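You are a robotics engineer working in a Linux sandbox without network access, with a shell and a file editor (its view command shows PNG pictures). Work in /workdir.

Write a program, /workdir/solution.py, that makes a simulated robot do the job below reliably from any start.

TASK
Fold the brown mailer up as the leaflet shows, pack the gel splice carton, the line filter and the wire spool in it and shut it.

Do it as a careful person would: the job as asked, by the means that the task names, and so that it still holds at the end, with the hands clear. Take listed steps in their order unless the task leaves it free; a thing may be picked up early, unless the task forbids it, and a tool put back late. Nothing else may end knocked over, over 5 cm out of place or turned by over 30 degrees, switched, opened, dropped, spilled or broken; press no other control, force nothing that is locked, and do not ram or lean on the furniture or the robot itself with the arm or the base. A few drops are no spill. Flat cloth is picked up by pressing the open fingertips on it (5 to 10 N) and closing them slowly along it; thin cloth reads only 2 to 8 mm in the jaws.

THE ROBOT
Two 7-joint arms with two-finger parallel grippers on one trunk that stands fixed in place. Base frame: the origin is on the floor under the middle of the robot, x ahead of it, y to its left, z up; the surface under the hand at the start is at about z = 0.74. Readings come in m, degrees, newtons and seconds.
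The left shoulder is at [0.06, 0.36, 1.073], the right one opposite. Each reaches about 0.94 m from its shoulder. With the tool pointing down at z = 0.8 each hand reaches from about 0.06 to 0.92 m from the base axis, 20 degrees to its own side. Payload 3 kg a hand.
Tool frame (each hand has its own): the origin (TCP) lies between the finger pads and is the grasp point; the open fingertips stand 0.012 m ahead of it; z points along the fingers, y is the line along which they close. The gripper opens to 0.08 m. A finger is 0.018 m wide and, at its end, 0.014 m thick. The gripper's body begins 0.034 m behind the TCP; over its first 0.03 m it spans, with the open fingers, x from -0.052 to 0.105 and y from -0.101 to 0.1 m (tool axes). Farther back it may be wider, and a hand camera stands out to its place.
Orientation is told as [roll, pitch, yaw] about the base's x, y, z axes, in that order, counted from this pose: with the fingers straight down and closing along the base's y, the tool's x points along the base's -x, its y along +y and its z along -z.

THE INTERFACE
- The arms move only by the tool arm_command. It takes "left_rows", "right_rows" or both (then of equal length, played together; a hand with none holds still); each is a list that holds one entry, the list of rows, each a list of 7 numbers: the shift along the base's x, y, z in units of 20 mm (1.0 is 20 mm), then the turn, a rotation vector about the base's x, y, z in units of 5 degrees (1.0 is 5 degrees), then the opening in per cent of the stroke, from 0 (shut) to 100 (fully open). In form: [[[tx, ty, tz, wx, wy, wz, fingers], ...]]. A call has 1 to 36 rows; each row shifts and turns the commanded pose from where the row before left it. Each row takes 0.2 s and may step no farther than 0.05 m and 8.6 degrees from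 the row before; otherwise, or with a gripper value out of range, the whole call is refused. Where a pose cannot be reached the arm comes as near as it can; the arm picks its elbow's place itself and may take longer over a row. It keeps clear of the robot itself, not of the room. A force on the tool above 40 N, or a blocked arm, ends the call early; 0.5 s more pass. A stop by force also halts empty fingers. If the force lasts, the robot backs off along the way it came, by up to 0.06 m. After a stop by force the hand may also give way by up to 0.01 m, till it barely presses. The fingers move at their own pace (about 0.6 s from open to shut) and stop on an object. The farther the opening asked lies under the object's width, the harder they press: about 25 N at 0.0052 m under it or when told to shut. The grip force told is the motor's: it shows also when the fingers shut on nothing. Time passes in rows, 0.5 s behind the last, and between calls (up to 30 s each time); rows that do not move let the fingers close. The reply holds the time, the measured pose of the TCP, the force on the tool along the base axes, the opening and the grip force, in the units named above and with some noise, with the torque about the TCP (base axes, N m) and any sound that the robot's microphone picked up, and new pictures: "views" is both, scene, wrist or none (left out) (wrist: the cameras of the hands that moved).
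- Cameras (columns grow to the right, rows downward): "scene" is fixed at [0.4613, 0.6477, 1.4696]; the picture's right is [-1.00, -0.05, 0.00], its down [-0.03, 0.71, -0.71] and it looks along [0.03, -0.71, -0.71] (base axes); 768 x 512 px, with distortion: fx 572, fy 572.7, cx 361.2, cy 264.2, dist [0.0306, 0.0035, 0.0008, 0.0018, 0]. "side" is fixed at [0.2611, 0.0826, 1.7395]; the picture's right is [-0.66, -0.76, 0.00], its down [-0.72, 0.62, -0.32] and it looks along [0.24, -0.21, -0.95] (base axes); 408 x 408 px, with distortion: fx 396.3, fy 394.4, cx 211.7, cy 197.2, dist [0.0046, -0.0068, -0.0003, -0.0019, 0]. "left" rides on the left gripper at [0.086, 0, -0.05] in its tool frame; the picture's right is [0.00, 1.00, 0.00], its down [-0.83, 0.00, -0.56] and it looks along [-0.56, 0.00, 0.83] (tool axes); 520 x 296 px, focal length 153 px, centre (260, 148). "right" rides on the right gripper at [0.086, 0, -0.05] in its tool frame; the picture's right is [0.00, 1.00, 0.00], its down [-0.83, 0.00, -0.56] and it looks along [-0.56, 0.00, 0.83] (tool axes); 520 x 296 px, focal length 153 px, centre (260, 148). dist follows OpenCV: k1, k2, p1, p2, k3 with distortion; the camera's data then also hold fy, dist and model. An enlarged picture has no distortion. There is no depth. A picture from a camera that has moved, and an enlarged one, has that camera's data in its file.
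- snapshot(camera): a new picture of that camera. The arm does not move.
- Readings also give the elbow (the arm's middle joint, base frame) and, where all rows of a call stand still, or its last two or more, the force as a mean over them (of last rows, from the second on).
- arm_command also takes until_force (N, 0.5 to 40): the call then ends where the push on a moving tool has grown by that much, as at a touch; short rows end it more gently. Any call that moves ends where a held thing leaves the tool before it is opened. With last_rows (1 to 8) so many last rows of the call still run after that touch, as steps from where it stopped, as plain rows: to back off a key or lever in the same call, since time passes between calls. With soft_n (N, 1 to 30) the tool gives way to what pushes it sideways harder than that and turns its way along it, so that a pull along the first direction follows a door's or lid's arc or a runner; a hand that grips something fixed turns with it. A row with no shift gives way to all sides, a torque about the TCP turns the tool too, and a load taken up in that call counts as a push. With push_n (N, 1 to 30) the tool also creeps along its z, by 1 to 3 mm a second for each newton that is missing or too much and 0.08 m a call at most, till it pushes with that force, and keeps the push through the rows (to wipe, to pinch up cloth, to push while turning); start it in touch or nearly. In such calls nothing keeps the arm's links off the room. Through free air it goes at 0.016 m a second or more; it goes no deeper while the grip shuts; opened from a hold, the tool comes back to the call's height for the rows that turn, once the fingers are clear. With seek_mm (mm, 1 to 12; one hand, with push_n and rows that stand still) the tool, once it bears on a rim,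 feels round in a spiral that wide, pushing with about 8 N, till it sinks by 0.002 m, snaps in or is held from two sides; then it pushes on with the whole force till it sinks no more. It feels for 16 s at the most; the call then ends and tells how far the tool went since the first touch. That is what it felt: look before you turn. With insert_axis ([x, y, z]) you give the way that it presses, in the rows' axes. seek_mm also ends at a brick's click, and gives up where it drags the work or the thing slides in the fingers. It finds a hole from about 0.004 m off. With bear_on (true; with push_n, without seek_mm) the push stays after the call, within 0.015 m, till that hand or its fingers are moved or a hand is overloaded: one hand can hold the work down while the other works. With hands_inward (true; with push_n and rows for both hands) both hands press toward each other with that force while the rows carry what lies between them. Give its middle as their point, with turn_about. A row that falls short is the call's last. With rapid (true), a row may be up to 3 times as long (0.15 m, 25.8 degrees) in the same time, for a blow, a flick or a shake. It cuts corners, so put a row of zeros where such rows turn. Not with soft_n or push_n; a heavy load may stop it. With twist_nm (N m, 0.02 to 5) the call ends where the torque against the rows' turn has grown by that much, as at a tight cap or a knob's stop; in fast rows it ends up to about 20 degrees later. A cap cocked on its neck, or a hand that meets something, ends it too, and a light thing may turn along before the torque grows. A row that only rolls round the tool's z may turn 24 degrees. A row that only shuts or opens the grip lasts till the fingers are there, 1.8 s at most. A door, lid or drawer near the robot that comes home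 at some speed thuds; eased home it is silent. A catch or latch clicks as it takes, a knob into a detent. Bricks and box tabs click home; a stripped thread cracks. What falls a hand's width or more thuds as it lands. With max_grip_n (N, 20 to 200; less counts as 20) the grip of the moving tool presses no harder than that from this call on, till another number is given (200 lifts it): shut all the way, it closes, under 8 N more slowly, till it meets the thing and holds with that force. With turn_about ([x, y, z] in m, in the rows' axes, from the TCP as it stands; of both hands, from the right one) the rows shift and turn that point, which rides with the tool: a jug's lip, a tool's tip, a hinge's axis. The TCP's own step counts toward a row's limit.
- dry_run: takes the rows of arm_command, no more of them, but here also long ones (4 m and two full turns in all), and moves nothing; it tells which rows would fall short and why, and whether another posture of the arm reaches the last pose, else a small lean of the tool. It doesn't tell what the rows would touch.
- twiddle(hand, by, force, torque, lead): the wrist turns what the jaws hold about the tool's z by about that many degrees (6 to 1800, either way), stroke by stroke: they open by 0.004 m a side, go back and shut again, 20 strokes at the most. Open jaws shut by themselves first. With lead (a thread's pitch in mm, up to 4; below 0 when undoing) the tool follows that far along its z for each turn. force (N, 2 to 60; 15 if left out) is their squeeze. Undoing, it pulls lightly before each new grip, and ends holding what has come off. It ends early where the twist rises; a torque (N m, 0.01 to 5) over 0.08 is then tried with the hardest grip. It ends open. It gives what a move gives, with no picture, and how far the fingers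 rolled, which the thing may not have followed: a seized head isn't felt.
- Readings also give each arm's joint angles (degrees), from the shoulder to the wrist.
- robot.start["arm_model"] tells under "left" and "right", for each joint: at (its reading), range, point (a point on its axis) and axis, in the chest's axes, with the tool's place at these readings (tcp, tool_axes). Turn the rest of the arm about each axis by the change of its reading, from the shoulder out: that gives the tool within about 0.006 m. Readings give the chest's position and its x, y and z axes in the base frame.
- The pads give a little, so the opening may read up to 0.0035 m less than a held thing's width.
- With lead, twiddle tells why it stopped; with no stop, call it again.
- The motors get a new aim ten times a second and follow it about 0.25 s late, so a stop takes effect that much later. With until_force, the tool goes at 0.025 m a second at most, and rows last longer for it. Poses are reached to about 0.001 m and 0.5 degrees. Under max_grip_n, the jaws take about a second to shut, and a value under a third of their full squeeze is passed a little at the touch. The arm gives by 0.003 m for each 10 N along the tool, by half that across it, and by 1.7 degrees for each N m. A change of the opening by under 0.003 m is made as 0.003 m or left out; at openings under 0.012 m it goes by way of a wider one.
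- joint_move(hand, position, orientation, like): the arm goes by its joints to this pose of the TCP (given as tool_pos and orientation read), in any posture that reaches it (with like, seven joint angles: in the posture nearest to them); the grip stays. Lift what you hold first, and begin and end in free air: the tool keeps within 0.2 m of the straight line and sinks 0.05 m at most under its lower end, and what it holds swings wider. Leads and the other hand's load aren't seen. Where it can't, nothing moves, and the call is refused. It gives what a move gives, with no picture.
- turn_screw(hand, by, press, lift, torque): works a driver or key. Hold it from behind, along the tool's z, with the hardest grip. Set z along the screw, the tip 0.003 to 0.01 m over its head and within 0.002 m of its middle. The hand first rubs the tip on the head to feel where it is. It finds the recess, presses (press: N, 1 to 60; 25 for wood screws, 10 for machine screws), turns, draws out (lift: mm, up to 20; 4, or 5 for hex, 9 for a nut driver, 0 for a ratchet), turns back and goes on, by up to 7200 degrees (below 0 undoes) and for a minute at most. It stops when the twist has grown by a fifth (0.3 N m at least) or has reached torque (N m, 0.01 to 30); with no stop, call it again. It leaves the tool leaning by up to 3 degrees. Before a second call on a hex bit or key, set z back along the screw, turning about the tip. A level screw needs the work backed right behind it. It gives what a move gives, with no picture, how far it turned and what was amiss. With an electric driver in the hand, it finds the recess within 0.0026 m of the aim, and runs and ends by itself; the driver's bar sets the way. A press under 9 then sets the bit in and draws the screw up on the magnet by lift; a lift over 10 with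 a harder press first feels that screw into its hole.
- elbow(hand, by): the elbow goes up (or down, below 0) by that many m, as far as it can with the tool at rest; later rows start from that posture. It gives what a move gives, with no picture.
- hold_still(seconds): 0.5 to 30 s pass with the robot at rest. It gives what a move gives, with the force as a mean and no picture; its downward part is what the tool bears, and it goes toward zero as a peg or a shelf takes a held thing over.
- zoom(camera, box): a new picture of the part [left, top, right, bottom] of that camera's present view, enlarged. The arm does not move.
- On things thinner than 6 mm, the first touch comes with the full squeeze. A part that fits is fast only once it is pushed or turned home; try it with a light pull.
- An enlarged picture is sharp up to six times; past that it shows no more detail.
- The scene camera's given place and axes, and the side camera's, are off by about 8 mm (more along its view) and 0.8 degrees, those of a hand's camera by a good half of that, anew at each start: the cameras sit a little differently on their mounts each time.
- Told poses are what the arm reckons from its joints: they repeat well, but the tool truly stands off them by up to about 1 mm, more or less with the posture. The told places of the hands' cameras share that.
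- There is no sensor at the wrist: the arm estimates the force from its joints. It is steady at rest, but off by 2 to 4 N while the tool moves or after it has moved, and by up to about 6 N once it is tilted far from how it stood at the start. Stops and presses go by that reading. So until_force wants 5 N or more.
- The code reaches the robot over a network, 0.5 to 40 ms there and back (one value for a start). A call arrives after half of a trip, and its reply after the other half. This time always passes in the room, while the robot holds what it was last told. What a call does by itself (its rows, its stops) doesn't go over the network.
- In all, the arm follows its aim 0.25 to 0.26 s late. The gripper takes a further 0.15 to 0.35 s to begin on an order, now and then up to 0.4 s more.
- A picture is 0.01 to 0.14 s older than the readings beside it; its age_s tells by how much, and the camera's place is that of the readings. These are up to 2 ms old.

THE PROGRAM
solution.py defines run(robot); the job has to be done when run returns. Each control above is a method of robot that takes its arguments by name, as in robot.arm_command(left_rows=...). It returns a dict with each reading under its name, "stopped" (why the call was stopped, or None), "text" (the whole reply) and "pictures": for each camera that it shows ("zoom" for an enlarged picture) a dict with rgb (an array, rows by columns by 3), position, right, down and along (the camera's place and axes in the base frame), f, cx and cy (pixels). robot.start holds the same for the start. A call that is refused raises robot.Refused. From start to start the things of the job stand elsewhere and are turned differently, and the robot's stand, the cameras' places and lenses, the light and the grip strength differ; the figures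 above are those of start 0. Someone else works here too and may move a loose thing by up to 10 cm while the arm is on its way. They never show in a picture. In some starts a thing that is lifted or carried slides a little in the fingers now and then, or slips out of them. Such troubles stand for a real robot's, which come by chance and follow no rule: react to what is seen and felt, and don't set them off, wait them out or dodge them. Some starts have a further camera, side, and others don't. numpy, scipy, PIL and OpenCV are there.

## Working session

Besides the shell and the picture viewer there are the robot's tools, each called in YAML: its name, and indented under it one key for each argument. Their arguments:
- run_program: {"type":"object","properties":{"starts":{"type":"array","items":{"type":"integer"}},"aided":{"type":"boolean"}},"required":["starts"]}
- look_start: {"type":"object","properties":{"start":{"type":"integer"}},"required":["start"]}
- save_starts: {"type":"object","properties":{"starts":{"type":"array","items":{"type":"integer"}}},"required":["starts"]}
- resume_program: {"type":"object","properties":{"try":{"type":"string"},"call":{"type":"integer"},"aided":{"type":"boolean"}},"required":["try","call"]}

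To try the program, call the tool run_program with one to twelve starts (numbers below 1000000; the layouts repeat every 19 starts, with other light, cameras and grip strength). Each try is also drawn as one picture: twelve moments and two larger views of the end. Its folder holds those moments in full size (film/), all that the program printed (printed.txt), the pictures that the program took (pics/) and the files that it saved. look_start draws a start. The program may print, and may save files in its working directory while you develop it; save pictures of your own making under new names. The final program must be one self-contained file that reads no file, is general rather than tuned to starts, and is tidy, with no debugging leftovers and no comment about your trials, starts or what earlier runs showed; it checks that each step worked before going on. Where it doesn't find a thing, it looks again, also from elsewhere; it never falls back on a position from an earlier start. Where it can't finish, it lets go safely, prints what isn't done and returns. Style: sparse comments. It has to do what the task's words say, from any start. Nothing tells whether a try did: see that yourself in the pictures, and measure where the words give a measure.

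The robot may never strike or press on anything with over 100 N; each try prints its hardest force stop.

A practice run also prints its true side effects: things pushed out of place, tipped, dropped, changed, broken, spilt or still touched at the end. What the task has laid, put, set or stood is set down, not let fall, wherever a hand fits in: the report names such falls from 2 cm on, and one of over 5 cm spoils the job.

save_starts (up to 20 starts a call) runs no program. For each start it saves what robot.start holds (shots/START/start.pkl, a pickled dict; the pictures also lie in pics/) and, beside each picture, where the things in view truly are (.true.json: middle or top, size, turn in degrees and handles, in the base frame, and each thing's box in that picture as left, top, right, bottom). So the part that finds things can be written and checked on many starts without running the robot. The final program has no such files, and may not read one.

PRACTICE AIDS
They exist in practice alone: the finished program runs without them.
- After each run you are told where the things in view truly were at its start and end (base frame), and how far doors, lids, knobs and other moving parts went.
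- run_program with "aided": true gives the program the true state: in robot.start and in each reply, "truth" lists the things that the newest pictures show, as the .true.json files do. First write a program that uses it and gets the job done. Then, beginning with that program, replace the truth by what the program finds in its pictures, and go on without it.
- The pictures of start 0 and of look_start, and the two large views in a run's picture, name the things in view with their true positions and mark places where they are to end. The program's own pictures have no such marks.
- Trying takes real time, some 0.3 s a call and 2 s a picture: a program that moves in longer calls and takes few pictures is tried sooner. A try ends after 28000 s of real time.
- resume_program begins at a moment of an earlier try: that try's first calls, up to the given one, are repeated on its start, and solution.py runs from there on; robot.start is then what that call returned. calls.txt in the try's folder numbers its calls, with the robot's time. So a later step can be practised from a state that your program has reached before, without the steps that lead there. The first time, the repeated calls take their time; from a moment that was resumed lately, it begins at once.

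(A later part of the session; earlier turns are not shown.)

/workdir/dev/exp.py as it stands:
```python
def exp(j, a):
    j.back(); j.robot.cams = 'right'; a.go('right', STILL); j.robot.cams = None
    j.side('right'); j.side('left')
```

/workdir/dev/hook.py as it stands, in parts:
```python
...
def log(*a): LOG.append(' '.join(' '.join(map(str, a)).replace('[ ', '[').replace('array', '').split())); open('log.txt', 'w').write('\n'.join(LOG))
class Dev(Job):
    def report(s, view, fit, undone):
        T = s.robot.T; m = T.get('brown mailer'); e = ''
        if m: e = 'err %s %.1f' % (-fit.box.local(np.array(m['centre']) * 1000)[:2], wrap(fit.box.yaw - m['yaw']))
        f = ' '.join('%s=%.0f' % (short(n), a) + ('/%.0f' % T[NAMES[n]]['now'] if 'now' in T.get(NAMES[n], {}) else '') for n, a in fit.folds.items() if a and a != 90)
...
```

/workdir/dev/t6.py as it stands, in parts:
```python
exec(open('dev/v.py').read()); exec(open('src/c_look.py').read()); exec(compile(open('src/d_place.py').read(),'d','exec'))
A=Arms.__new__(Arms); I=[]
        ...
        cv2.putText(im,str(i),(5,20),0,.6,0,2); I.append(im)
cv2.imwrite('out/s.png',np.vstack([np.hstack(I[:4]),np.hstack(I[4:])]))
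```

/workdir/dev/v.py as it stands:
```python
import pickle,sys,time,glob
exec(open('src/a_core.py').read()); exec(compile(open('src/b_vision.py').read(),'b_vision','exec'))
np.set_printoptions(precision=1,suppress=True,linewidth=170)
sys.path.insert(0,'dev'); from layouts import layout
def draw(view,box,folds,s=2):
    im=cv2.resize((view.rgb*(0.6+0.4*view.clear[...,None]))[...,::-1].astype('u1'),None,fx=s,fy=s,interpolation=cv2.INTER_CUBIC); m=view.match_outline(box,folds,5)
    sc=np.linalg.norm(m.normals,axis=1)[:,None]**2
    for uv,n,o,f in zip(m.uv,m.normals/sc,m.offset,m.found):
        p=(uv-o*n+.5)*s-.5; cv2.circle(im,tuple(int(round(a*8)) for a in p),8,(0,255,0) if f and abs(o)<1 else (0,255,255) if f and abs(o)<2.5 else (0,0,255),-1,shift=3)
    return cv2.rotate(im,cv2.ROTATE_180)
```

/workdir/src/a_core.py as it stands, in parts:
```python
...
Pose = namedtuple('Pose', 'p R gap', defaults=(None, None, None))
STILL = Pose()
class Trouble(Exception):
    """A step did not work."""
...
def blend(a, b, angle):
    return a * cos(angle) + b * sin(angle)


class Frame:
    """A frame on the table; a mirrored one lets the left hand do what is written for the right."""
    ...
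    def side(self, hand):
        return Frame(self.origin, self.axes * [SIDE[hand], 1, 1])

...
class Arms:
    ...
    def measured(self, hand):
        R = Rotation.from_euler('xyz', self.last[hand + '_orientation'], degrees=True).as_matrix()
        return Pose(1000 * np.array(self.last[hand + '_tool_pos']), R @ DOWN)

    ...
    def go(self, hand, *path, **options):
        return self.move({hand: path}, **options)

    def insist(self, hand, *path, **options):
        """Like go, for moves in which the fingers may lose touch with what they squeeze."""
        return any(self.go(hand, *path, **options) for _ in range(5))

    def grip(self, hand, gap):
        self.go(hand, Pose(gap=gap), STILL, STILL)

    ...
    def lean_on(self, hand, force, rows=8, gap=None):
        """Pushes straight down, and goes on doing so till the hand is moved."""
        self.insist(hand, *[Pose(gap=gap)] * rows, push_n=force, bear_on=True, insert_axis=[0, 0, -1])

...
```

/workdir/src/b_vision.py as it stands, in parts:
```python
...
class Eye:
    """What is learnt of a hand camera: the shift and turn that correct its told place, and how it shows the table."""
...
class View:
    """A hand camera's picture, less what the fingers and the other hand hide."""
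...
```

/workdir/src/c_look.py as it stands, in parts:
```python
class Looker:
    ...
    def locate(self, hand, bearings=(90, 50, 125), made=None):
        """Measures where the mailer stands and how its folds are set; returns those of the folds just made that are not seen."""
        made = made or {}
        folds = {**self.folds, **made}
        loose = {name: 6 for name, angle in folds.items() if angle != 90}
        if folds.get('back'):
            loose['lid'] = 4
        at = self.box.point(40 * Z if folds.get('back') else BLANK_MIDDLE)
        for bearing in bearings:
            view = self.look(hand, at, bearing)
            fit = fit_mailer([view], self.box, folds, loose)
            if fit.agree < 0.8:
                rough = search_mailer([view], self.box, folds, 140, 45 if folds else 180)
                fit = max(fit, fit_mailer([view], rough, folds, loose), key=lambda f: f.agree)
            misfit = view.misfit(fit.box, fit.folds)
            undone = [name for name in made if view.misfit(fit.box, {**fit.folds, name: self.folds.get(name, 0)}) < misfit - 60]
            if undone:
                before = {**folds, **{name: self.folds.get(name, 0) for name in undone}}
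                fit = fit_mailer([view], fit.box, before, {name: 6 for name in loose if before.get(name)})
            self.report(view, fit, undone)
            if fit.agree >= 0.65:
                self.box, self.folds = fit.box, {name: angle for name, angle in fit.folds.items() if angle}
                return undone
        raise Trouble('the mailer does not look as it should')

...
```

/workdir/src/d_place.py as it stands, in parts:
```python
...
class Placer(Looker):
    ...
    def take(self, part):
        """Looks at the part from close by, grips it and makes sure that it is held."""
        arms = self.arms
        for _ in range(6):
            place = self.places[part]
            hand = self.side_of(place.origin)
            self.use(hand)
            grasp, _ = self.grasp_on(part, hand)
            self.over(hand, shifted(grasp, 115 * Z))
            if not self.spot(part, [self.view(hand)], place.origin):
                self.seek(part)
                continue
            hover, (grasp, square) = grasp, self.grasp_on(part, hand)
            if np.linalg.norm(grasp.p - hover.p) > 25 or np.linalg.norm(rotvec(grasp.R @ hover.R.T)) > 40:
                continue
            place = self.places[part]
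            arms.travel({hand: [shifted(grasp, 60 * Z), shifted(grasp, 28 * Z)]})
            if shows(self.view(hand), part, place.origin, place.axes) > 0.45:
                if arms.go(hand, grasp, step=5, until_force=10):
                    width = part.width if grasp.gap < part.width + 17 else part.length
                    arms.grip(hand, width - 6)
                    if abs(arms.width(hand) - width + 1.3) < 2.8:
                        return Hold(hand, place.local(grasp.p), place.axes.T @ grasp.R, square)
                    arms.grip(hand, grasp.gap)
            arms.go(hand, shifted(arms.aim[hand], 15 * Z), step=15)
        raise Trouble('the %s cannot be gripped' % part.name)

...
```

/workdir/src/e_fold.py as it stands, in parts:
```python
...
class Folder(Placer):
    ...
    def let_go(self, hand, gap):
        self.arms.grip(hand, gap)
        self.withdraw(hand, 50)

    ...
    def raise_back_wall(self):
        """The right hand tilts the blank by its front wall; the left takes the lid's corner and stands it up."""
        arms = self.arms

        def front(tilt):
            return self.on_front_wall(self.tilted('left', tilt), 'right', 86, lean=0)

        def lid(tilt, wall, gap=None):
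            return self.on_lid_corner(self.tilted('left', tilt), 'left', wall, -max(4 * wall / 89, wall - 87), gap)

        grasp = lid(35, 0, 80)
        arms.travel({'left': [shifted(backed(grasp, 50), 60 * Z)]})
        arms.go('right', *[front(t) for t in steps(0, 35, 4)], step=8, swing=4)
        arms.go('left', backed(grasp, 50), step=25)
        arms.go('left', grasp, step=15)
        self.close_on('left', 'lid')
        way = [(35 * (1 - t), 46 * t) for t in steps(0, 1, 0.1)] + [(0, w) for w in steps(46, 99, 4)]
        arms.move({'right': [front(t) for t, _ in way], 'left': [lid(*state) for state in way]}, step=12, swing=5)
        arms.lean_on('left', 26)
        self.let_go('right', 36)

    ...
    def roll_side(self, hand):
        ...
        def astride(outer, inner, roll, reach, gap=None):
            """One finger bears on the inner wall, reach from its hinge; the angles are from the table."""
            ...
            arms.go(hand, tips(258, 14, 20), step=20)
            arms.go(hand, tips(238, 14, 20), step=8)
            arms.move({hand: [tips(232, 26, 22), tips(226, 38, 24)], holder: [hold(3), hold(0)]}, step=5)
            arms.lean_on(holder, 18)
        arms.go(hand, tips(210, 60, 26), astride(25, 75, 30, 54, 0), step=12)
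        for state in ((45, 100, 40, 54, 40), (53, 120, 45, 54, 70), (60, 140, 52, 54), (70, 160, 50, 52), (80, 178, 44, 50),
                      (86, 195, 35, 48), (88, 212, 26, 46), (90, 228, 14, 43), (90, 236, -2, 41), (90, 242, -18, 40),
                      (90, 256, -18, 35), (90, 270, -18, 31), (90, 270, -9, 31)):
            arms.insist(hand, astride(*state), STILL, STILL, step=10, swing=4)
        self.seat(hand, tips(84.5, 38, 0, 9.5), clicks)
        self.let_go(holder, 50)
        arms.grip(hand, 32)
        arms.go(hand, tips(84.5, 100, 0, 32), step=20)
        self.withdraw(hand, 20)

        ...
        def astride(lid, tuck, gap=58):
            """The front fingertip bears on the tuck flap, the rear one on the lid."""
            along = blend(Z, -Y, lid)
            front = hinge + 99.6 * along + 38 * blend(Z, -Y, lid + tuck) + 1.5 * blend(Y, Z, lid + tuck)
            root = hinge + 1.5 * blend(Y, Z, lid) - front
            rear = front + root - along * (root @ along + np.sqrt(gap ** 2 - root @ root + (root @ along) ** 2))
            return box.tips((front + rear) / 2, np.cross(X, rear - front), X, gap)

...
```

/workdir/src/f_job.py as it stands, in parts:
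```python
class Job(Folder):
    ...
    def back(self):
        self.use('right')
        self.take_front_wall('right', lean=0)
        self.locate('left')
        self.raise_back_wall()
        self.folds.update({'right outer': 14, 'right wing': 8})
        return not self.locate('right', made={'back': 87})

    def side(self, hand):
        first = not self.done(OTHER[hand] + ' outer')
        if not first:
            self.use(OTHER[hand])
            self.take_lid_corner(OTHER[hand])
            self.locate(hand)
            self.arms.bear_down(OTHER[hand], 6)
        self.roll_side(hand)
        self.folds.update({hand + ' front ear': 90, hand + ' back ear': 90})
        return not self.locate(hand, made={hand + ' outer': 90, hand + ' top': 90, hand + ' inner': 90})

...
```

```bash
cd /workdir; python3 - <<'E'
s=open('src/a_core.py').read()
s=s.replace("""        return any(self.go(hand, *path, **options) for _ in range(5))
""","""        for _ in range(6):
            if self.go(hand, *path, **options):
                return
            if 'held thing' not in self.last['stopped']:
                break
        raise Trouble('the %s hand is held up' % hand)
""")
open('src/a_core.py','w').write(s)
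s=open('src/e_fold.py').read()
s=s.replace("-max(4 * wall / 89, wall - 87), gap)","-max(4 * wall / 89, wall - 76), gap)")
s=s.replace("arms.lean_on('left', 26)\n        self.let_go('right', 36)","arms.lean_on('left', 24)\n        self.let_go('right', 36)")
s=s.replace("arms.insist(hand, astride(*state), STILL, STILL, step=10, swing=4)","arms.insist(hand, astride(*state), STILL, STILL, step=10, swing=4, until_force=18)")
open('src/e_fold.py','w').write(s)
s=open('src/f_job.py').read()
s=s.replace("self.folds.update({'right outer': 14, 'right wing': 8})","self.folds.update({'right outer': 15, 'right wing': 8, 'lid': -12})").replace("made={'back': 87}","made={'back': 89}")
s=s.replace("self.folds.update({hand + ' front ear': 90, hand + ' back ear': 90})","self.folds.update({hand + ' front ear': 90, hand + ' back ear': 90, 'lid': -3})")
open('src/f_job.py','w').write(s)
s=open('src/c_look.py').read()
s=s.replace("""            loose['lid'] = 4""","""            loose['lid'] = 6""")
open('src/c_look.py','w').write(s)
E
TRACE="{'seat':'H'}" EXP=1 dev/mk 1 0 55 114 8
```

```text
(no output)
```

resume_program:
  try: "055_start8"
  call: 114
  aided: true

```text
start 8: the program ran to its end; ended at 348 s after 98 calls; force stops 0; side effects: mailer lid is still touched; mailer flap is still touched; mailer right dust is still touched; picture: runs/059_start8/film.png
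truly, at the start (base frame, m): brown mailer middle [0.446, 0.049, 0.741], turned -92.0 degrees; gel splice carton middle [0.581, -0.149, 0.748], turned -104.0 degrees; brown mailer inside top [0.45, 0.049, 0.743], turned -92.0 degrees; line filter middle [0.361, -0.244, 0.749], turned 73.0 degrees; wire spool middle [0.724, 0.237, 0.748], turned -102.0 degrees; brown mailer left inner wall middle [0.453, 0.244, 0.741], turned to -0.0 degrees (shut 90.0, open 0.0); brown mailer left wall top middle [0.451, 0.208, 0.741], turned to -0.0 degrees (shut 90.0, open 0.0); brown mailer left outer wall middle [0.45, 0.171, 0.741], turned to -0.0 degrees (shut 90.0, open 0.0); brown mailer left back ear middle [0.533, 0.154, 0.741], turned to 0.0 degrees (shut 90.0, open 0.0); brown mailer left front ear middle [0.366, 0.159, 0.741], turned to -0.0 degrees (shut 90.0, open 0.0); brown mailer right inner wall middle [0.44, -0.146, 0.741], turned to -0.0 degrees (shut 90.0, open 0.0); brown mailer left lid wing middle [0.617, 0.145, 0.741], turned to 0.0 degrees (shut 90.0, open 0.0); brown mailer right wall top middle [0.441, -0.11, 0.741], turned to -0.0 degrees (shut 90.0, open 0.0); brown mailer back wall middle [0.531, 0.046, 0.741], turned to -0.0 degrees (shut 90.0, open 0.0); brown mailer front wall middle [0.362, 0.052, 0.741], turned to 0.0 degrees (shut 90.0, open 0.0); brown mailer right back ear middle [0.526, -0.061, 0.741], turned to 0.0 degrees (shut 90.0, open 0.0)
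truly, at the end (base frame, m): brown mailer middle [0.425, 0.024, 0.742], turned -89.0 degrees; gel splice carton middle [0.635, -0.22, 0.748], turned -180.0 degrees; brown mailer inside top [0.429, 0.024, 0.743], turned -89.0 degrees; line filter middle [0.361, -0.244, 0.749], turned 73.0 degrees; wire spool middle [0.724, 0.237, 0.748], turned -102.0 degrees; brown mailer right inner wall middle [0.427, -0.057, 0.778], turned to 109.2 degrees (shut 90.0, open 0.0); brown mailer right outer wall middle [0.427, -0.064, 0.775], turned to 89.9 degrees (shut 90.0, open 0.0); brown mailer right wall top middle [0.427, -0.061, 0.81], turned to 69.5 degrees (shut 90.0, open 0.0); brown mailer right back ear middle [0.455, -0.06, 0.773], turned to 89.5 degrees (shut 90.0, open 0.0); brown mailer right front ear middle [0.395, -0.062, 0.776], turned to 89.7 degrees (shut 90.0, open 0.0); brown mailer left lid wing middle [0.482, 0.127, 0.857], turned to 1.1 degrees (shut 90.0, open 0.0); brown mailer tuck flap middle [0.502, 0.026, 0.935], turned to -0.0 degrees (shut 90.0, open 0.0); brown mailer lid middle [0.485, 0.026, 0.857], turned to -12.9 degrees (shut 90.0, open 0.0); brown mailer right lid wing middle [0.487, -0.076, 0.857], turned to 2.1 degrees (shut 90.0, open 0.0); brown mailer back wall middle [0.476, 0.025, 0.775], turned to 91.1 degrees (shut 90.0, open 0.0); brown mailer front wall middle [0.37, 0.023, 0.775], turned to 84.7 degrees (shut 90.0, open 0.0)
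truly, parts that move: brown mailer left inner wall turns from 90 (shut) to 0 (open) degrees: -0 at the start, -0 to 1.1 on the way, 1.1 at the end; brown mailer left wall top turns from 90 (shut) to 0 (open) degrees: -0 at the start, -0 to 1.1 on the way, 1.1 at the end; brown mailer left outer wall turns from 90 (shut) to 0 (open) degrees: -0 at the start, -0 to 0.7 on the way, 0.7 at the end; brown mailer left back ear turns from 90 (shut) to 0 (open) degrees: 0 at the start, 0 to 90.1 on the way, 90.1 at the end; brown mailer left front ear turns from 90 (shut) to 0 (open) degrees: -0 at the start, -0 to 92.7 on the way, 92.7 at the end; brown mailer right inner wall turns from 90 (shut) to 0 (open) degrees: -0 at the start, -0 to 109.2 on the way, 109.2 at the end; brown mailer left lid wing turns from 90 (shut) to 0 (open) degrees: 0 at the start, 0 to 1.2 on the way, 1.1 at the end; brown mailer right wall top turns from 90 (shut) to 0 (open) degrees: -0 at the start, -0 to 99.2 on the way, 69.5 at the end
TROUBLE 212 Trouble('the right tab does not click') ['exp:1430', 'side:1315', 'roll_side:1168', 'g:1411', 'seat:1189']
```

```bash
cd /workdir; dev/lg
```

```text
runs/059_start8
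120 seen [-22.3 104.1] -0.0 a0.96 m1724 err [-0.3 0.1] 0.0 front=83/83 RBE=91/89 RFE=93/94 LBE=92/90 LFE=92/93
132 seen [-26.5 97.4] 0.1 a0.91 m0 err [-2.5 -0.6] 0.1 front=85/85 RBE=91/88 RFE=94 LBE=92/90 LFE=93/93 RO=16 RW=9/9 lid=-14/-13 back=90/90
.134 l[-65 73 158] w2.7/30 F[2 4 25] r[107 6 300] w35.9/0 F[-1 0 0] box [2 1 2] -0.1 t0 front=85 back=90 lid=-13
   ! 151 row 5 (right hand): the held thing left the tool; the
.154 l[-65 73 156] w2.7/30 F[2 4 23] r[86 -5 51] w10.9/4 F[4 -1 0] box [2 -4 2] -0.1 t0 front=85 back=86 lid=-8 RT=68 RI=108
.156 l[-65 73 156] w2.7/30 F[2 4 23] r[85 -5 51] w13.7/3 F[1 0 0] box [2 -5 2] -0.1 t0 front=85 back=85 lid=-8 RT=73 RI=99
.158 l[-65 72 157] w2.7/30 F[3 5 25] r[84 -4 37] w14.4/6 F[5 -5 29] box [1 -5 1] -0.1 t0 front=85 back=85 lid=-8 RT=73 RI=101
.160 l[-66 72 157] w2.7/30 F[2 5 26] r[85 -4 37] w14.0/16 F[5 -4 27] box [1 -5 1] -0.1 t0 front=85 back=85 lid=-8 RT=73 RI=101
.162 l[-66 72 157] w2.7/30 F[2 5 25] r[84 -4 37] w14.8/2 F[5 -4 25] box [1 -5 1] -0.1 t0 front=85 back=85 lid=-8 RT=73 RI=100
.164 l[-65 73 156] w2.7/30 F[1 5 25] r[85 -7 48] w14.4/1 F[-1 2 -2] box [1 -6 2] -0.1 t0 front=85 back=84 lid=-7 RT=73 RI=99
.166 l[-65 73 156] w2.7/30 F[1 4 25] r[86 -7 48] w10.9/7 F[1 1 0] box [1 -6 2] -0.1 t0 front=85 back=84 lid=-7 RT=69 RI=108
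.168 l[-65 68 157] w2.7/30 F[2 6 26] r[86 -7 48] w10.9/7 F[1 1 0] box [1 -6 2] -0.1 t0 front=85 back=88 lid=-10 RT=69 RI=108
.170 l[-65 68 157] w2.7/30 F[0 5 21] r[86 -7 48] w10.5/6 F[1 0 0] box [1 -6 2] -0.1 t0 front=85 back=88 lid=-11 RT=69 RI=108
.172 l[-65 68 157] w2.7/30 F[-1 5 21] r[85 -6 48] w13.7/1 F[0 0 0] box [1 -6 2] -0.1 t0 front=85 back=88 lid=-11 RT=72 RI=101
.174 l[-65 67 157] w2.7/30 F[0 5 23] r[84 -6 37] w14.4/4 F[6 -5 29] box [1 -6 1] -0.1 t0 front=85 back=88 lid=-11 RT=73 RI=101
.176 l[-66 67 157] w2.7/30 F[-1 5 23] r[84 -6 37] w14.0/15 F[6 -5 30] box [1 -6 1] -0.1 t0 front=85 back=88 lid=-11 RT=72 RI=101
.178 l[-66 67 157] w2.7/30 F[1 5 20] r[84 -6 37] w14.8/2 F[6 -7 38] box [1 -6 1] -0.1 t0 front=85 back=88 lid=-11 RT=73 RI=101
.180 l[-65 67 157] w2.7/30 F[0 5 24] r[85 -7 48] w14.4/1 F[-1 0 -1] box [2 -7 2] -0.1 t0 front=85 back=87 lid=-10 RT=72 RI=102
.182 l[-65 67 156] w2.7/30 F[0 5 21] r[86 -7 48] w11.3/8 F[0 -1 0] box [2 -7 2] 0.9 t0 front=85 back=87 lid=-10 RT=70 RI=107
.184 l[-65 63 157] w2.7/30 F[2 6 23] r[86 -7 48] w11.3/7 F[0 -1 1] box [2 -7 2] 0.9 t0 front=85 back=90 lid=-12 RT=69 RI=107
.186 l[-66 63 157] w2.7/30 F[3 5 23] r[86 -7 48] w10.9/7 F[0 -1 0] box [2 -7 2] 0.9 t0 front=85 back=90 lid=-13 RT=69 RI=107
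.188 l[-66 63 157] w2.7/30 F[2 5 23] r[86 -7 48] w14.0/1 F[-1 0 0] box [2 -7 2] 0.9 t0 front=85 back=90 lid=-13 RT=72 RI=101
.190 l[-66 62 157] w2.7/30 F[3 6 21] r[85 -6 37] w14.0/4 F[5 -6 29] box [2 -7 1] 0.9 t0 front=85 back=90 lid=-12 RT=72 RI=102
.192 l[-66 62 157] w2.7/30 F[2 6 22] r[85 -6 37] w13.7/17 F[4 -6 30] box [2 -7 1] 0.9 t0 front=85 back=90 lid=-12 RT=72 RI=102
.194 l[-66 62 156] w2.7/30 F[2 6 21] r[85 -5 37] w14.4/0 F[3 -6 28] box [2 -7 1] 0.9 t0 front=85 back=90 lid=-12 RT=73 RI=101
.196 l[-66 62 156] w2.7/30 F[2 5 22] r[87 -7 48] w14.4/0 F[-2 0 -1] box [2 -8 2] 0.9 t0 front=85 back=90 lid=-12 RT=71 RI=103
.198 l[-65 62 156] w2.7/30 F[1 4 23] r[86 -7 48] w11.3/6 F[0 -1 0] box [2 -8 2] 0.9 t0 front=85 back=90 lid=-12 RT=69 RI=108
.200 l[-65 59 157] w2.7/30 F[3 9 24] r[86 -7 48] w10.9/5 F[1 -1 0] box [2 -8 2] 0.9 t0 front=85 back=91 lid=-13 RT=69 RI=108
.202 l[-65 58 157] w2.7/30 F[2 9 21] r[86 -7 48] w10.9/5 F[1 -1 0] box [2 -8 2] 0.9 t0 front=85 back=91 lid=-12 RT=69 RI=109
.204 l[-65 58 157] w2.7/30 F[2 8 21] r[86 -7 48] w13.7/0 F[-1 0 0] box [2 -8 1] 0.9 t0 front=85 back=91 lid=-12 RT=69 RI=108
.206 l[-66 58 157] w2.7/30 F[0 8 23] r[85 -8 37] w14.4/8 F[5 -9 28] box [2 -8 1] 0.9 t0 front=85 back=91 lid=-12 RT=72 RI=101
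.208 l[-66 58 157] w2.7/29 F[0 8 23] r[85 -7 37] w14.0/16 F[5 -9 28] box [2 -8 1] 0.9 t0 front=85 back=91 lid=-12 RT=72 RI=101
.210 l[-66 58 157] w2.7/30 F[0 8 23] r[85 -7 37] w13.7/30 F[5 -9 28] box [2 -8 1] 0.9 t0 front=85 back=91 lid=-12 RT=72 RI=102
.212 l[-66 59 157] w2.7/30 F[-1 6 23] r[87 -6 48] w14.0/0 F[-1 -1 0] box [2 -8 2] 0.9 t0 front=85 back=91 lid=-13 RT=70 RI=109
TROUBLE 212 Trouble('the right tab does not click') ['exp:1430', 'side:1315', 'roll_side:1168', 'g:1411', 'seat:1189']
```

```bash
cd /workdir; sed -n 150,155p runs/059_start8/calls.txt; python3 - <<'E'
import pickle,numpy as np
p=pickle.load(open('runs/059_start8/v132.pkl','rb'))
open('dev/exp.py','w').write(f'''
def exp(j, a):
    j.box = Frame({p[3].tolist()}, np.array({p[4].tolist()})); j.folds = {({k:float(v) for k,v in p[5].items()})}
    a.aim = {{h: a.measured(h)._replace(gap=g) for h, g in (('left', 0), ('right', 9.5))}}; j.robot.n = 154
    hand = 'right'; box = j.box.side(hand)
    def tips(x, z, roll, gap=0): return box.tips((x, -5, z), blend(Z, X, roll), -Y, gap)
    j.robot.cams = 'right'
    a.grip(hand, 14)
    a.go(hand, tips(84.5, 24, 0, 14), step=2, until_force=6)
    a.go(hand, Pose(gap=0), STILL, STILL)
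    a.lean_on(hand, 28, 8, gap=0)
    a.lean_on(hand, 28, 8, gap=14)
''')
E
EXP=1 dev/mk 1 0 55 114 8
```

```text
150 287.1 s arm_command
151 288.9 s arm_command
152 290.0 s arm_command
153 291.9 s arm_command
154 292.0 s snapshot
155 293.6 s arm_command
```

resume_program:
  try: "059_start8"
  call: 154
  aided: true

```text
start 8: the program ran to its end; ended at 301 s after 10 calls; force stops 0; side effects: mailer lid is still touched; mailer flap is still touched; mailer right side is still touched; mailer right roll is still touched; picture: runs/060_start8/film.png
truly, at the start (base frame, m): brown mailer middle [0.446, 0.049, 0.741], turned -92.0 degrees; gel splice carton middle [0.581, -0.149, 0.748], turned -104.0 degrees; brown mailer inside top [0.45, 0.049, 0.743], turned -92.0 degrees; line filter middle [0.361, -0.244, 0.749], turned 73.0 degrees; wire spool middle [0.724, 0.237, 0.748], turned -102.0 degrees; brown mailer left inner wall middle [0.453, 0.244, 0.741], turned to -0.0 degrees (shut 90.0, open 0.0); brown mailer left wall top middle [0.451, 0.208, 0.741], turned to -0.0 degrees (shut 90.0, open 0.0); brown mailer left outer wall middle [0.45, 0.171, 0.741], turned to -0.0 degrees (shut 90.0, open 0.0); brown mailer left back ear middle [0.533, 0.154, 0.741], turned to 0.0 degrees (shut 90.0, open 0.0); brown mailer left front ear middle [0.366, 0.159, 0.741], turned to -0.0 degrees (shut 90.0, open 0.0); brown mailer right inner wall middle [0.44, -0.146, 0.741], turned to -0.0 degrees (shut 90.0, open 0.0); brown mailer left lid wing middle [0.617, 0.145, 0.741], turned to 0.0 degrees (shut 90.0, open 0.0); brown mailer right wall top middle [0.441, -0.11, 0.741], turned to -0.0 degrees (shut 90.0, open 0.0); brown mailer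 back wall middle [0.531, 0.046, 0.741], turned to -0.0 degrees (shut 90.0, open 0.0); brown mailer front wall middle [0.362, 0.052, 0.741], turned to 0.0 degrees (shut 90.0, open 0.0); brown mailer right back ear middle [0.526, -0.061, 0.741], turned to 0.0 degrees (shut 90.0, open 0.0)
truly, at the end (base frame, m): brown mailer middle [0.428, 0.025, 0.741], turned -90.0 degrees; gel splice carton middle [0.635, -0.22, 0.748], turned -180.0 degrees; brown mailer inside top [0.432, 0.025, 0.743], turned -90.0 degrees; line filter middle [0.361, -0.244, 0.749], turned 73.0 degrees; wire spool middle [0.724, 0.237, 0.748], turned -102.0 degrees; brown mailer right inner wall middle [0.428, -0.056, 0.776], turned to 87.9 degrees (shut 90.0, open 0.0); brown mailer right outer wall middle [0.428, -0.063, 0.775], turned to 90.3 degrees (shut 90.0, open 0.0); brown mailer right back ear middle [0.46, -0.06, 0.775], turned to 89.9 degrees (shut 90.0, open 0.0); brown mailer right front ear middle [0.399, -0.06, 0.774], turned to 89.9 degrees (shut 90.0, open 0.0); brown mailer right wall top middle [0.428, -0.059, 0.808], turned to 91.5 degrees (shut 90.0, open 0.0); brown mailer left lid wing middle [0.495, 0.127, 0.856], turned to 1.1 degrees (shut 90.0, open 0.0); brown mailer tuck flap middle [0.515, 0.026, 0.934], turned to -0.0 degrees (shut 90.0, open 0.0); brown mailer lid middle [0.496, 0.026, 0.857], turned to -9.4 degrees (shut 90.0, open 0.0); brown mailer back wall middle [0.482, 0.026, 0.775], turned to 85.9 degrees (shut 90.0, open 0.0); brown mailer front wall middle [0.376, 0.025, 0.775], turned to 88.4 degrees (shut 90.0, open 0.0); brown mailer right lid wing middle [0.493, -0.076, 0.857], turned to 8.6 degrees (shut 90.0, open 0.0)
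truly, parts that move: brown mailer left inner wall turns from 90 (shut) to 0 (open) degrees: -0 at the start, -0 to 1.1 on the way, 1.1 at the end; brown mailer left wall top turns from 90 (shut) to 0 (open) degrees: -0 at the start, -0 to 1.1 on the way, 1.1 at the end; brown mailer left outer wall turns from 90 (shut) to 0 (open) degrees: -0 at the start, -0 to 0.7 on the way, 0.7 at the end; brown mailer left back ear turns from 90 (shut) to 0 (open) degrees: 0 at the start, 0 to 90.1 on the way, 90.1 at the end; brown mailer left front ear turns from 90 (shut) to 0 (open) degrees: -0 at the start, -0 to 92.7 on the way, 92.7 at the end; brown mailer right inner wall turns from 90 (shut) to 0 (open) degrees: -0 at the start, -0 to 110.9 on the way, 87.9 at the end; brown mailer left lid wing turns from 90 (shut) to 0 (open) degrees: 0 at the start, 0 to 1.2 on the way, 1.1 at the end; brown mailer right wall top turns from 90 (shut) to 0 (open) degrees: -0 at the start, -0 to 99.2 on the way, 91.5 at the end
DONE
```

```bash
cd /workdir; dev/lg
```

```text
runs/060_start8
.156 l[-65 73 157] w2.7/30 F[2 4 22] r[84 -5 50] w14.4/2 F[0 -1 1] box [2 -4 2] -0.1 t0 front=85 back=85 lid=-8 RT=74 RI=97
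   ! 157 row 5 (right hand): the force on the tool changed by 
.158 l[-65 73 157] w2.7/30 F[2 5 26] r[85 -5 46] w15.2/4 F[-1 0 0] box [1 -5 2] -0.1 t0 front=85 back=85 lid=-8 RT=76 RI=96
.160 l[-66 73 156] w2.7/30 F[2 5 25] r[86 -5 46] w9.0/30 F[2 -1 1] box [1 -5 2] -0.1 t0 front=85 back=84 lid=-8 RT=69 RI=111
.162 l[-66 73 156] w2.7/30 F[1 6 24] r[86 -5 46] w9.4/30 F[9 -8 27] box [1 -5 1] -0.1 t0 front=85 back=84 lid=-7 RT=77 RI=103
   ! 163 heard: click
.164 l[-66 72 156] w2.7/31 F[-1 3 23] r[83 -4 35] w15.2/3 F[3 -6 30] box [1 -5 1] -0.1 t0 front=88 back=86 lid=-9 RT=92 RI=88
DONE
```

```bash
cd /workdir; sed -n '/lock the right/,$p' runs/055_start7/log.txt | grep -v '^\.' | sed 's/[LR][FB]E=[0-9/]* //g' | cut -c1-140; python3 - <<'E'
exec(open('dev/v.py').read())
fs=sorted(glob.glob('runs/055_start7/v*.pkl'))[-9:]
I=[]
for f in fs:
    pic,mount,clear,o,ax,folds,T=pickle.load(open(f,'rb')); e=Eye(); e.mount=mount; v=View(pic,e); v.clear=clear
    im=cv2.resize(draw(v,Frame(o,ax),folds),(426,242),interpolation=cv2.INTER_AREA); cv2.putText(im,f[-7:-4],(3,14),0,0.5,(0,255,255),1); I.append(im)
cv2.imwrite('out/s.png',np.vstack([np.hstack(I[i:i+3]) for i in (0,3,6)]))
E
```

```text
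## 235 lock the right side -> 5 t398
240 seen [-27.5 87.8] 2.5 a0.94 m39 err [2.8 -0.3] 0.3 front=89/88 back=88/87 lid=-1/-0
   ! 261 stopped in row 3 (left hand): the held thing left the tool; the commanded pose is now the 
   ! 263 stopped in row 5 (left hand): the held thing left the tool; the commanded pose is now the 
   ! 269 heard: click
280 seen [-23.3 87.2] 3.1 a0.97 m45 err [1.9 -0.8] -0.1 front=90 back=90/89 lid=-2/-1
## 281 lock the left side -> 6 t463
284 spot gel splice carton (([655.6, -254.8]), (0.78, 0.97)) [-0.4 -0.8]
298 seen [-23.3 87.2] 3.1 a0.00 m790 err [1.9 -0.8] -0.1 front=90/89 back=90/89 lid=-2/-1
## 299 pack the carton -> 7 t490
301 spot line filter (([754.8, -186.3]), (0.88, 0.83)) [-1.2 -1.3]
315 seen [-23.3 87.2] 3.1 a0.00 m1700 err [1.9 -0.8] -0.1 front=90/89 back=90/89 lid=-2/-1
## 316 pack the filter -> 8 t520
319 spot wire spool (([671. , 367.9]), (0.8, 0.98)) [-0. -1.1]
333 seen [-23.3 87.2] 3.1 a0.00 m1228 err [1.9 -0.8] -0.1 front=90/89 back=90/89 lid=-2/-1
## 334 pack the spool -> 9 t548
336 seen [-23.8 86.8] 3.0 a0.98 m703 err [1.4 -1.2] -0.1 front=90 back=90/89 lid=-2/-1
356 seen [-25. 89.] 2.7 a0.97 m500 err [0.3 1. ] -0.4 front=90/90 back=90 lid=-1/-1 RW=94/95
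## 357 fold in the right wing -> 10 t590
359 seen [-24.9 88.8] 2.8 a0.96 m497 err [0.4 0.8] -0.4 front=90/90 back=90 lid=-1/-1 RW=93/95
381 seen [-24.1 95.8] 4.1 a0.98 m333 err [2.2 -0.3] -0.0 front=91 back=91/90 lid=1/1 RW=93/94 LW=95/95 tuck=44/46
## 382 fold in the left wing -> 11 t641
   ! 398 stopped in row 6 (left hand): the force on the tool changed by as much as was asked; the c
411 seen [-28.6 90.2] 6.5 a0.99 m0 err [2.5 -1.1] 0.4 front=90/89 back=91/91 lid=86/92 RW=93 LW=95/94 tuck=90/88
## 412 shut the lid -> 12 t701
DONE
```

View /workdir/out/s.png

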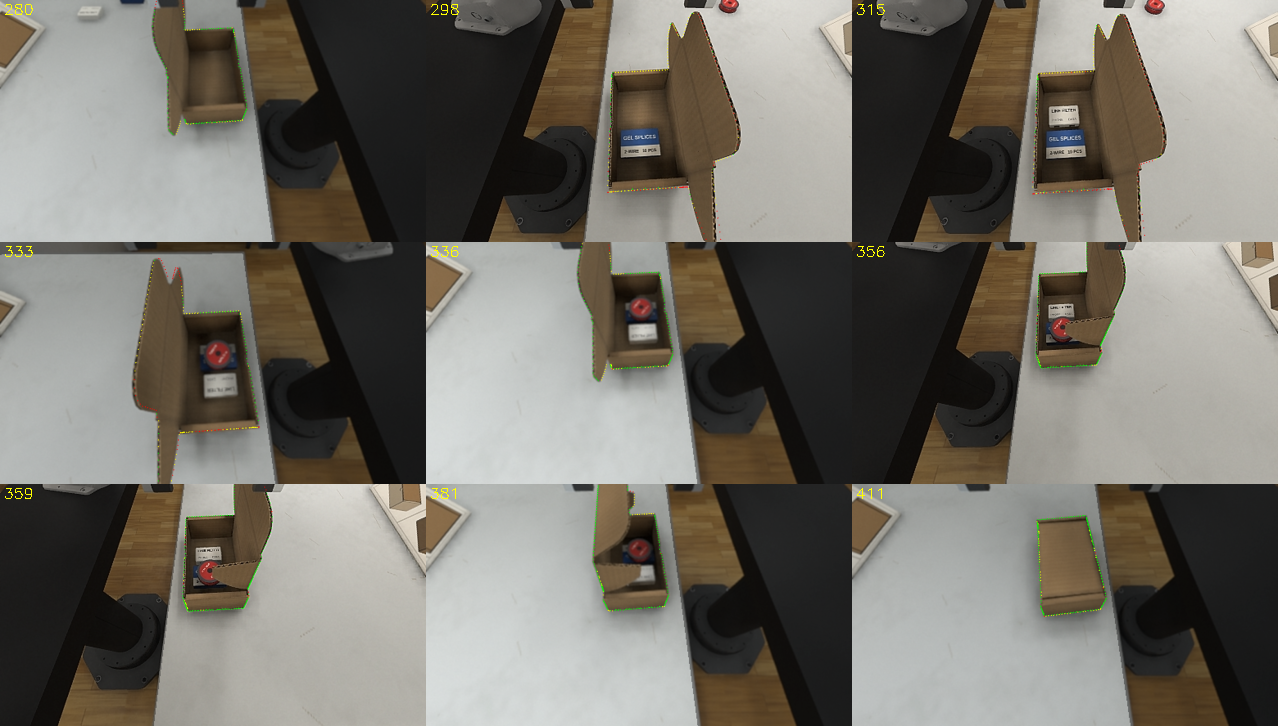

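```bash
cd /workdir; python3 - <<'E'
import glob,re,numpy as np
for f in sorted(glob.glob('runs/05[35]_*/log.txt')):
    last={}; out=[]; pred=None; prev=None
    for l in open(f):
        m=re.search(r'spot (\w+) .*?\(+(?:array\()?\[ *([-\d.]+) *, *([-\d.]+)',l)
        if m:
            p=np.array([float(m[2]),float(m[3])])
            if m[1] in last and np.linalg.norm(p-last[m[1]])>6: out.append(f'{m[1]}{np.linalg.norm(p-last[m[1]]):.0f}')
            last[m[1]]=p
        if 'park' in l and 'TROUBLE' not in l and out: out[-1]+='P'
        m=re.search(r'push \w+ \S+ \(?([-\d]+[+-]\d+j|\d+j)\)? (-?\d+)',l)
        if m: pred=complex(m[1]),int(m[2])
        m=re.search(r'seen \[ *([-\d.]+) +([-\d.]+) *\] ([-\d.]+)',l)
        if m:
            z=complex(float(m[1]),float(m[2]))
            if pred: out.append(f'push{abs(z-pred[0]):.0f}/{float(m[3])-pred[1]:.0f}'); pred=None
            elif prev is not None and abs(z-prev)>12: out.append(f'box{abs(z-prev):.0f}')
            prev=z
    print(f[5:16],' '.join(out))
E
```

```text
053_start2/ gel157P line288P wire195P push22/4 push4/-1 push21/3 push26/6 push14/0 push3/-2 push3/0 push0/0
053_start4/ gel111P push2/0 box13 box125 box18 box68
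055_start0/ gel49P line67 line216P
055_start1/ gel111P push1/1 box63 gel98
055_start11 push8/-0 push1/0 box69 box41 box25 box20
055_start14 line124 line122
055_start2/ gel157P line285P wire205P push21/3 push3/-1 push21/2 push28/10 push17/-0 push3/-1 push2/-1 push2/0 push1/-0 box30 box44 box52 box89
055_start3/ wire66P push6/0 push4/-0 push35/-5 push3/0 push1/1 box54 box31 box168 box108
055_start5/ gel257P push16/-1 push11/0 box15 box93 box68 box81
055_start7/ gel177P line151P push10/-6 push7/0 push4/0 push2/-1
055_start8/ gel89P push2/-1
055_start9/ line82P push2/0 push2/-1 box69
```

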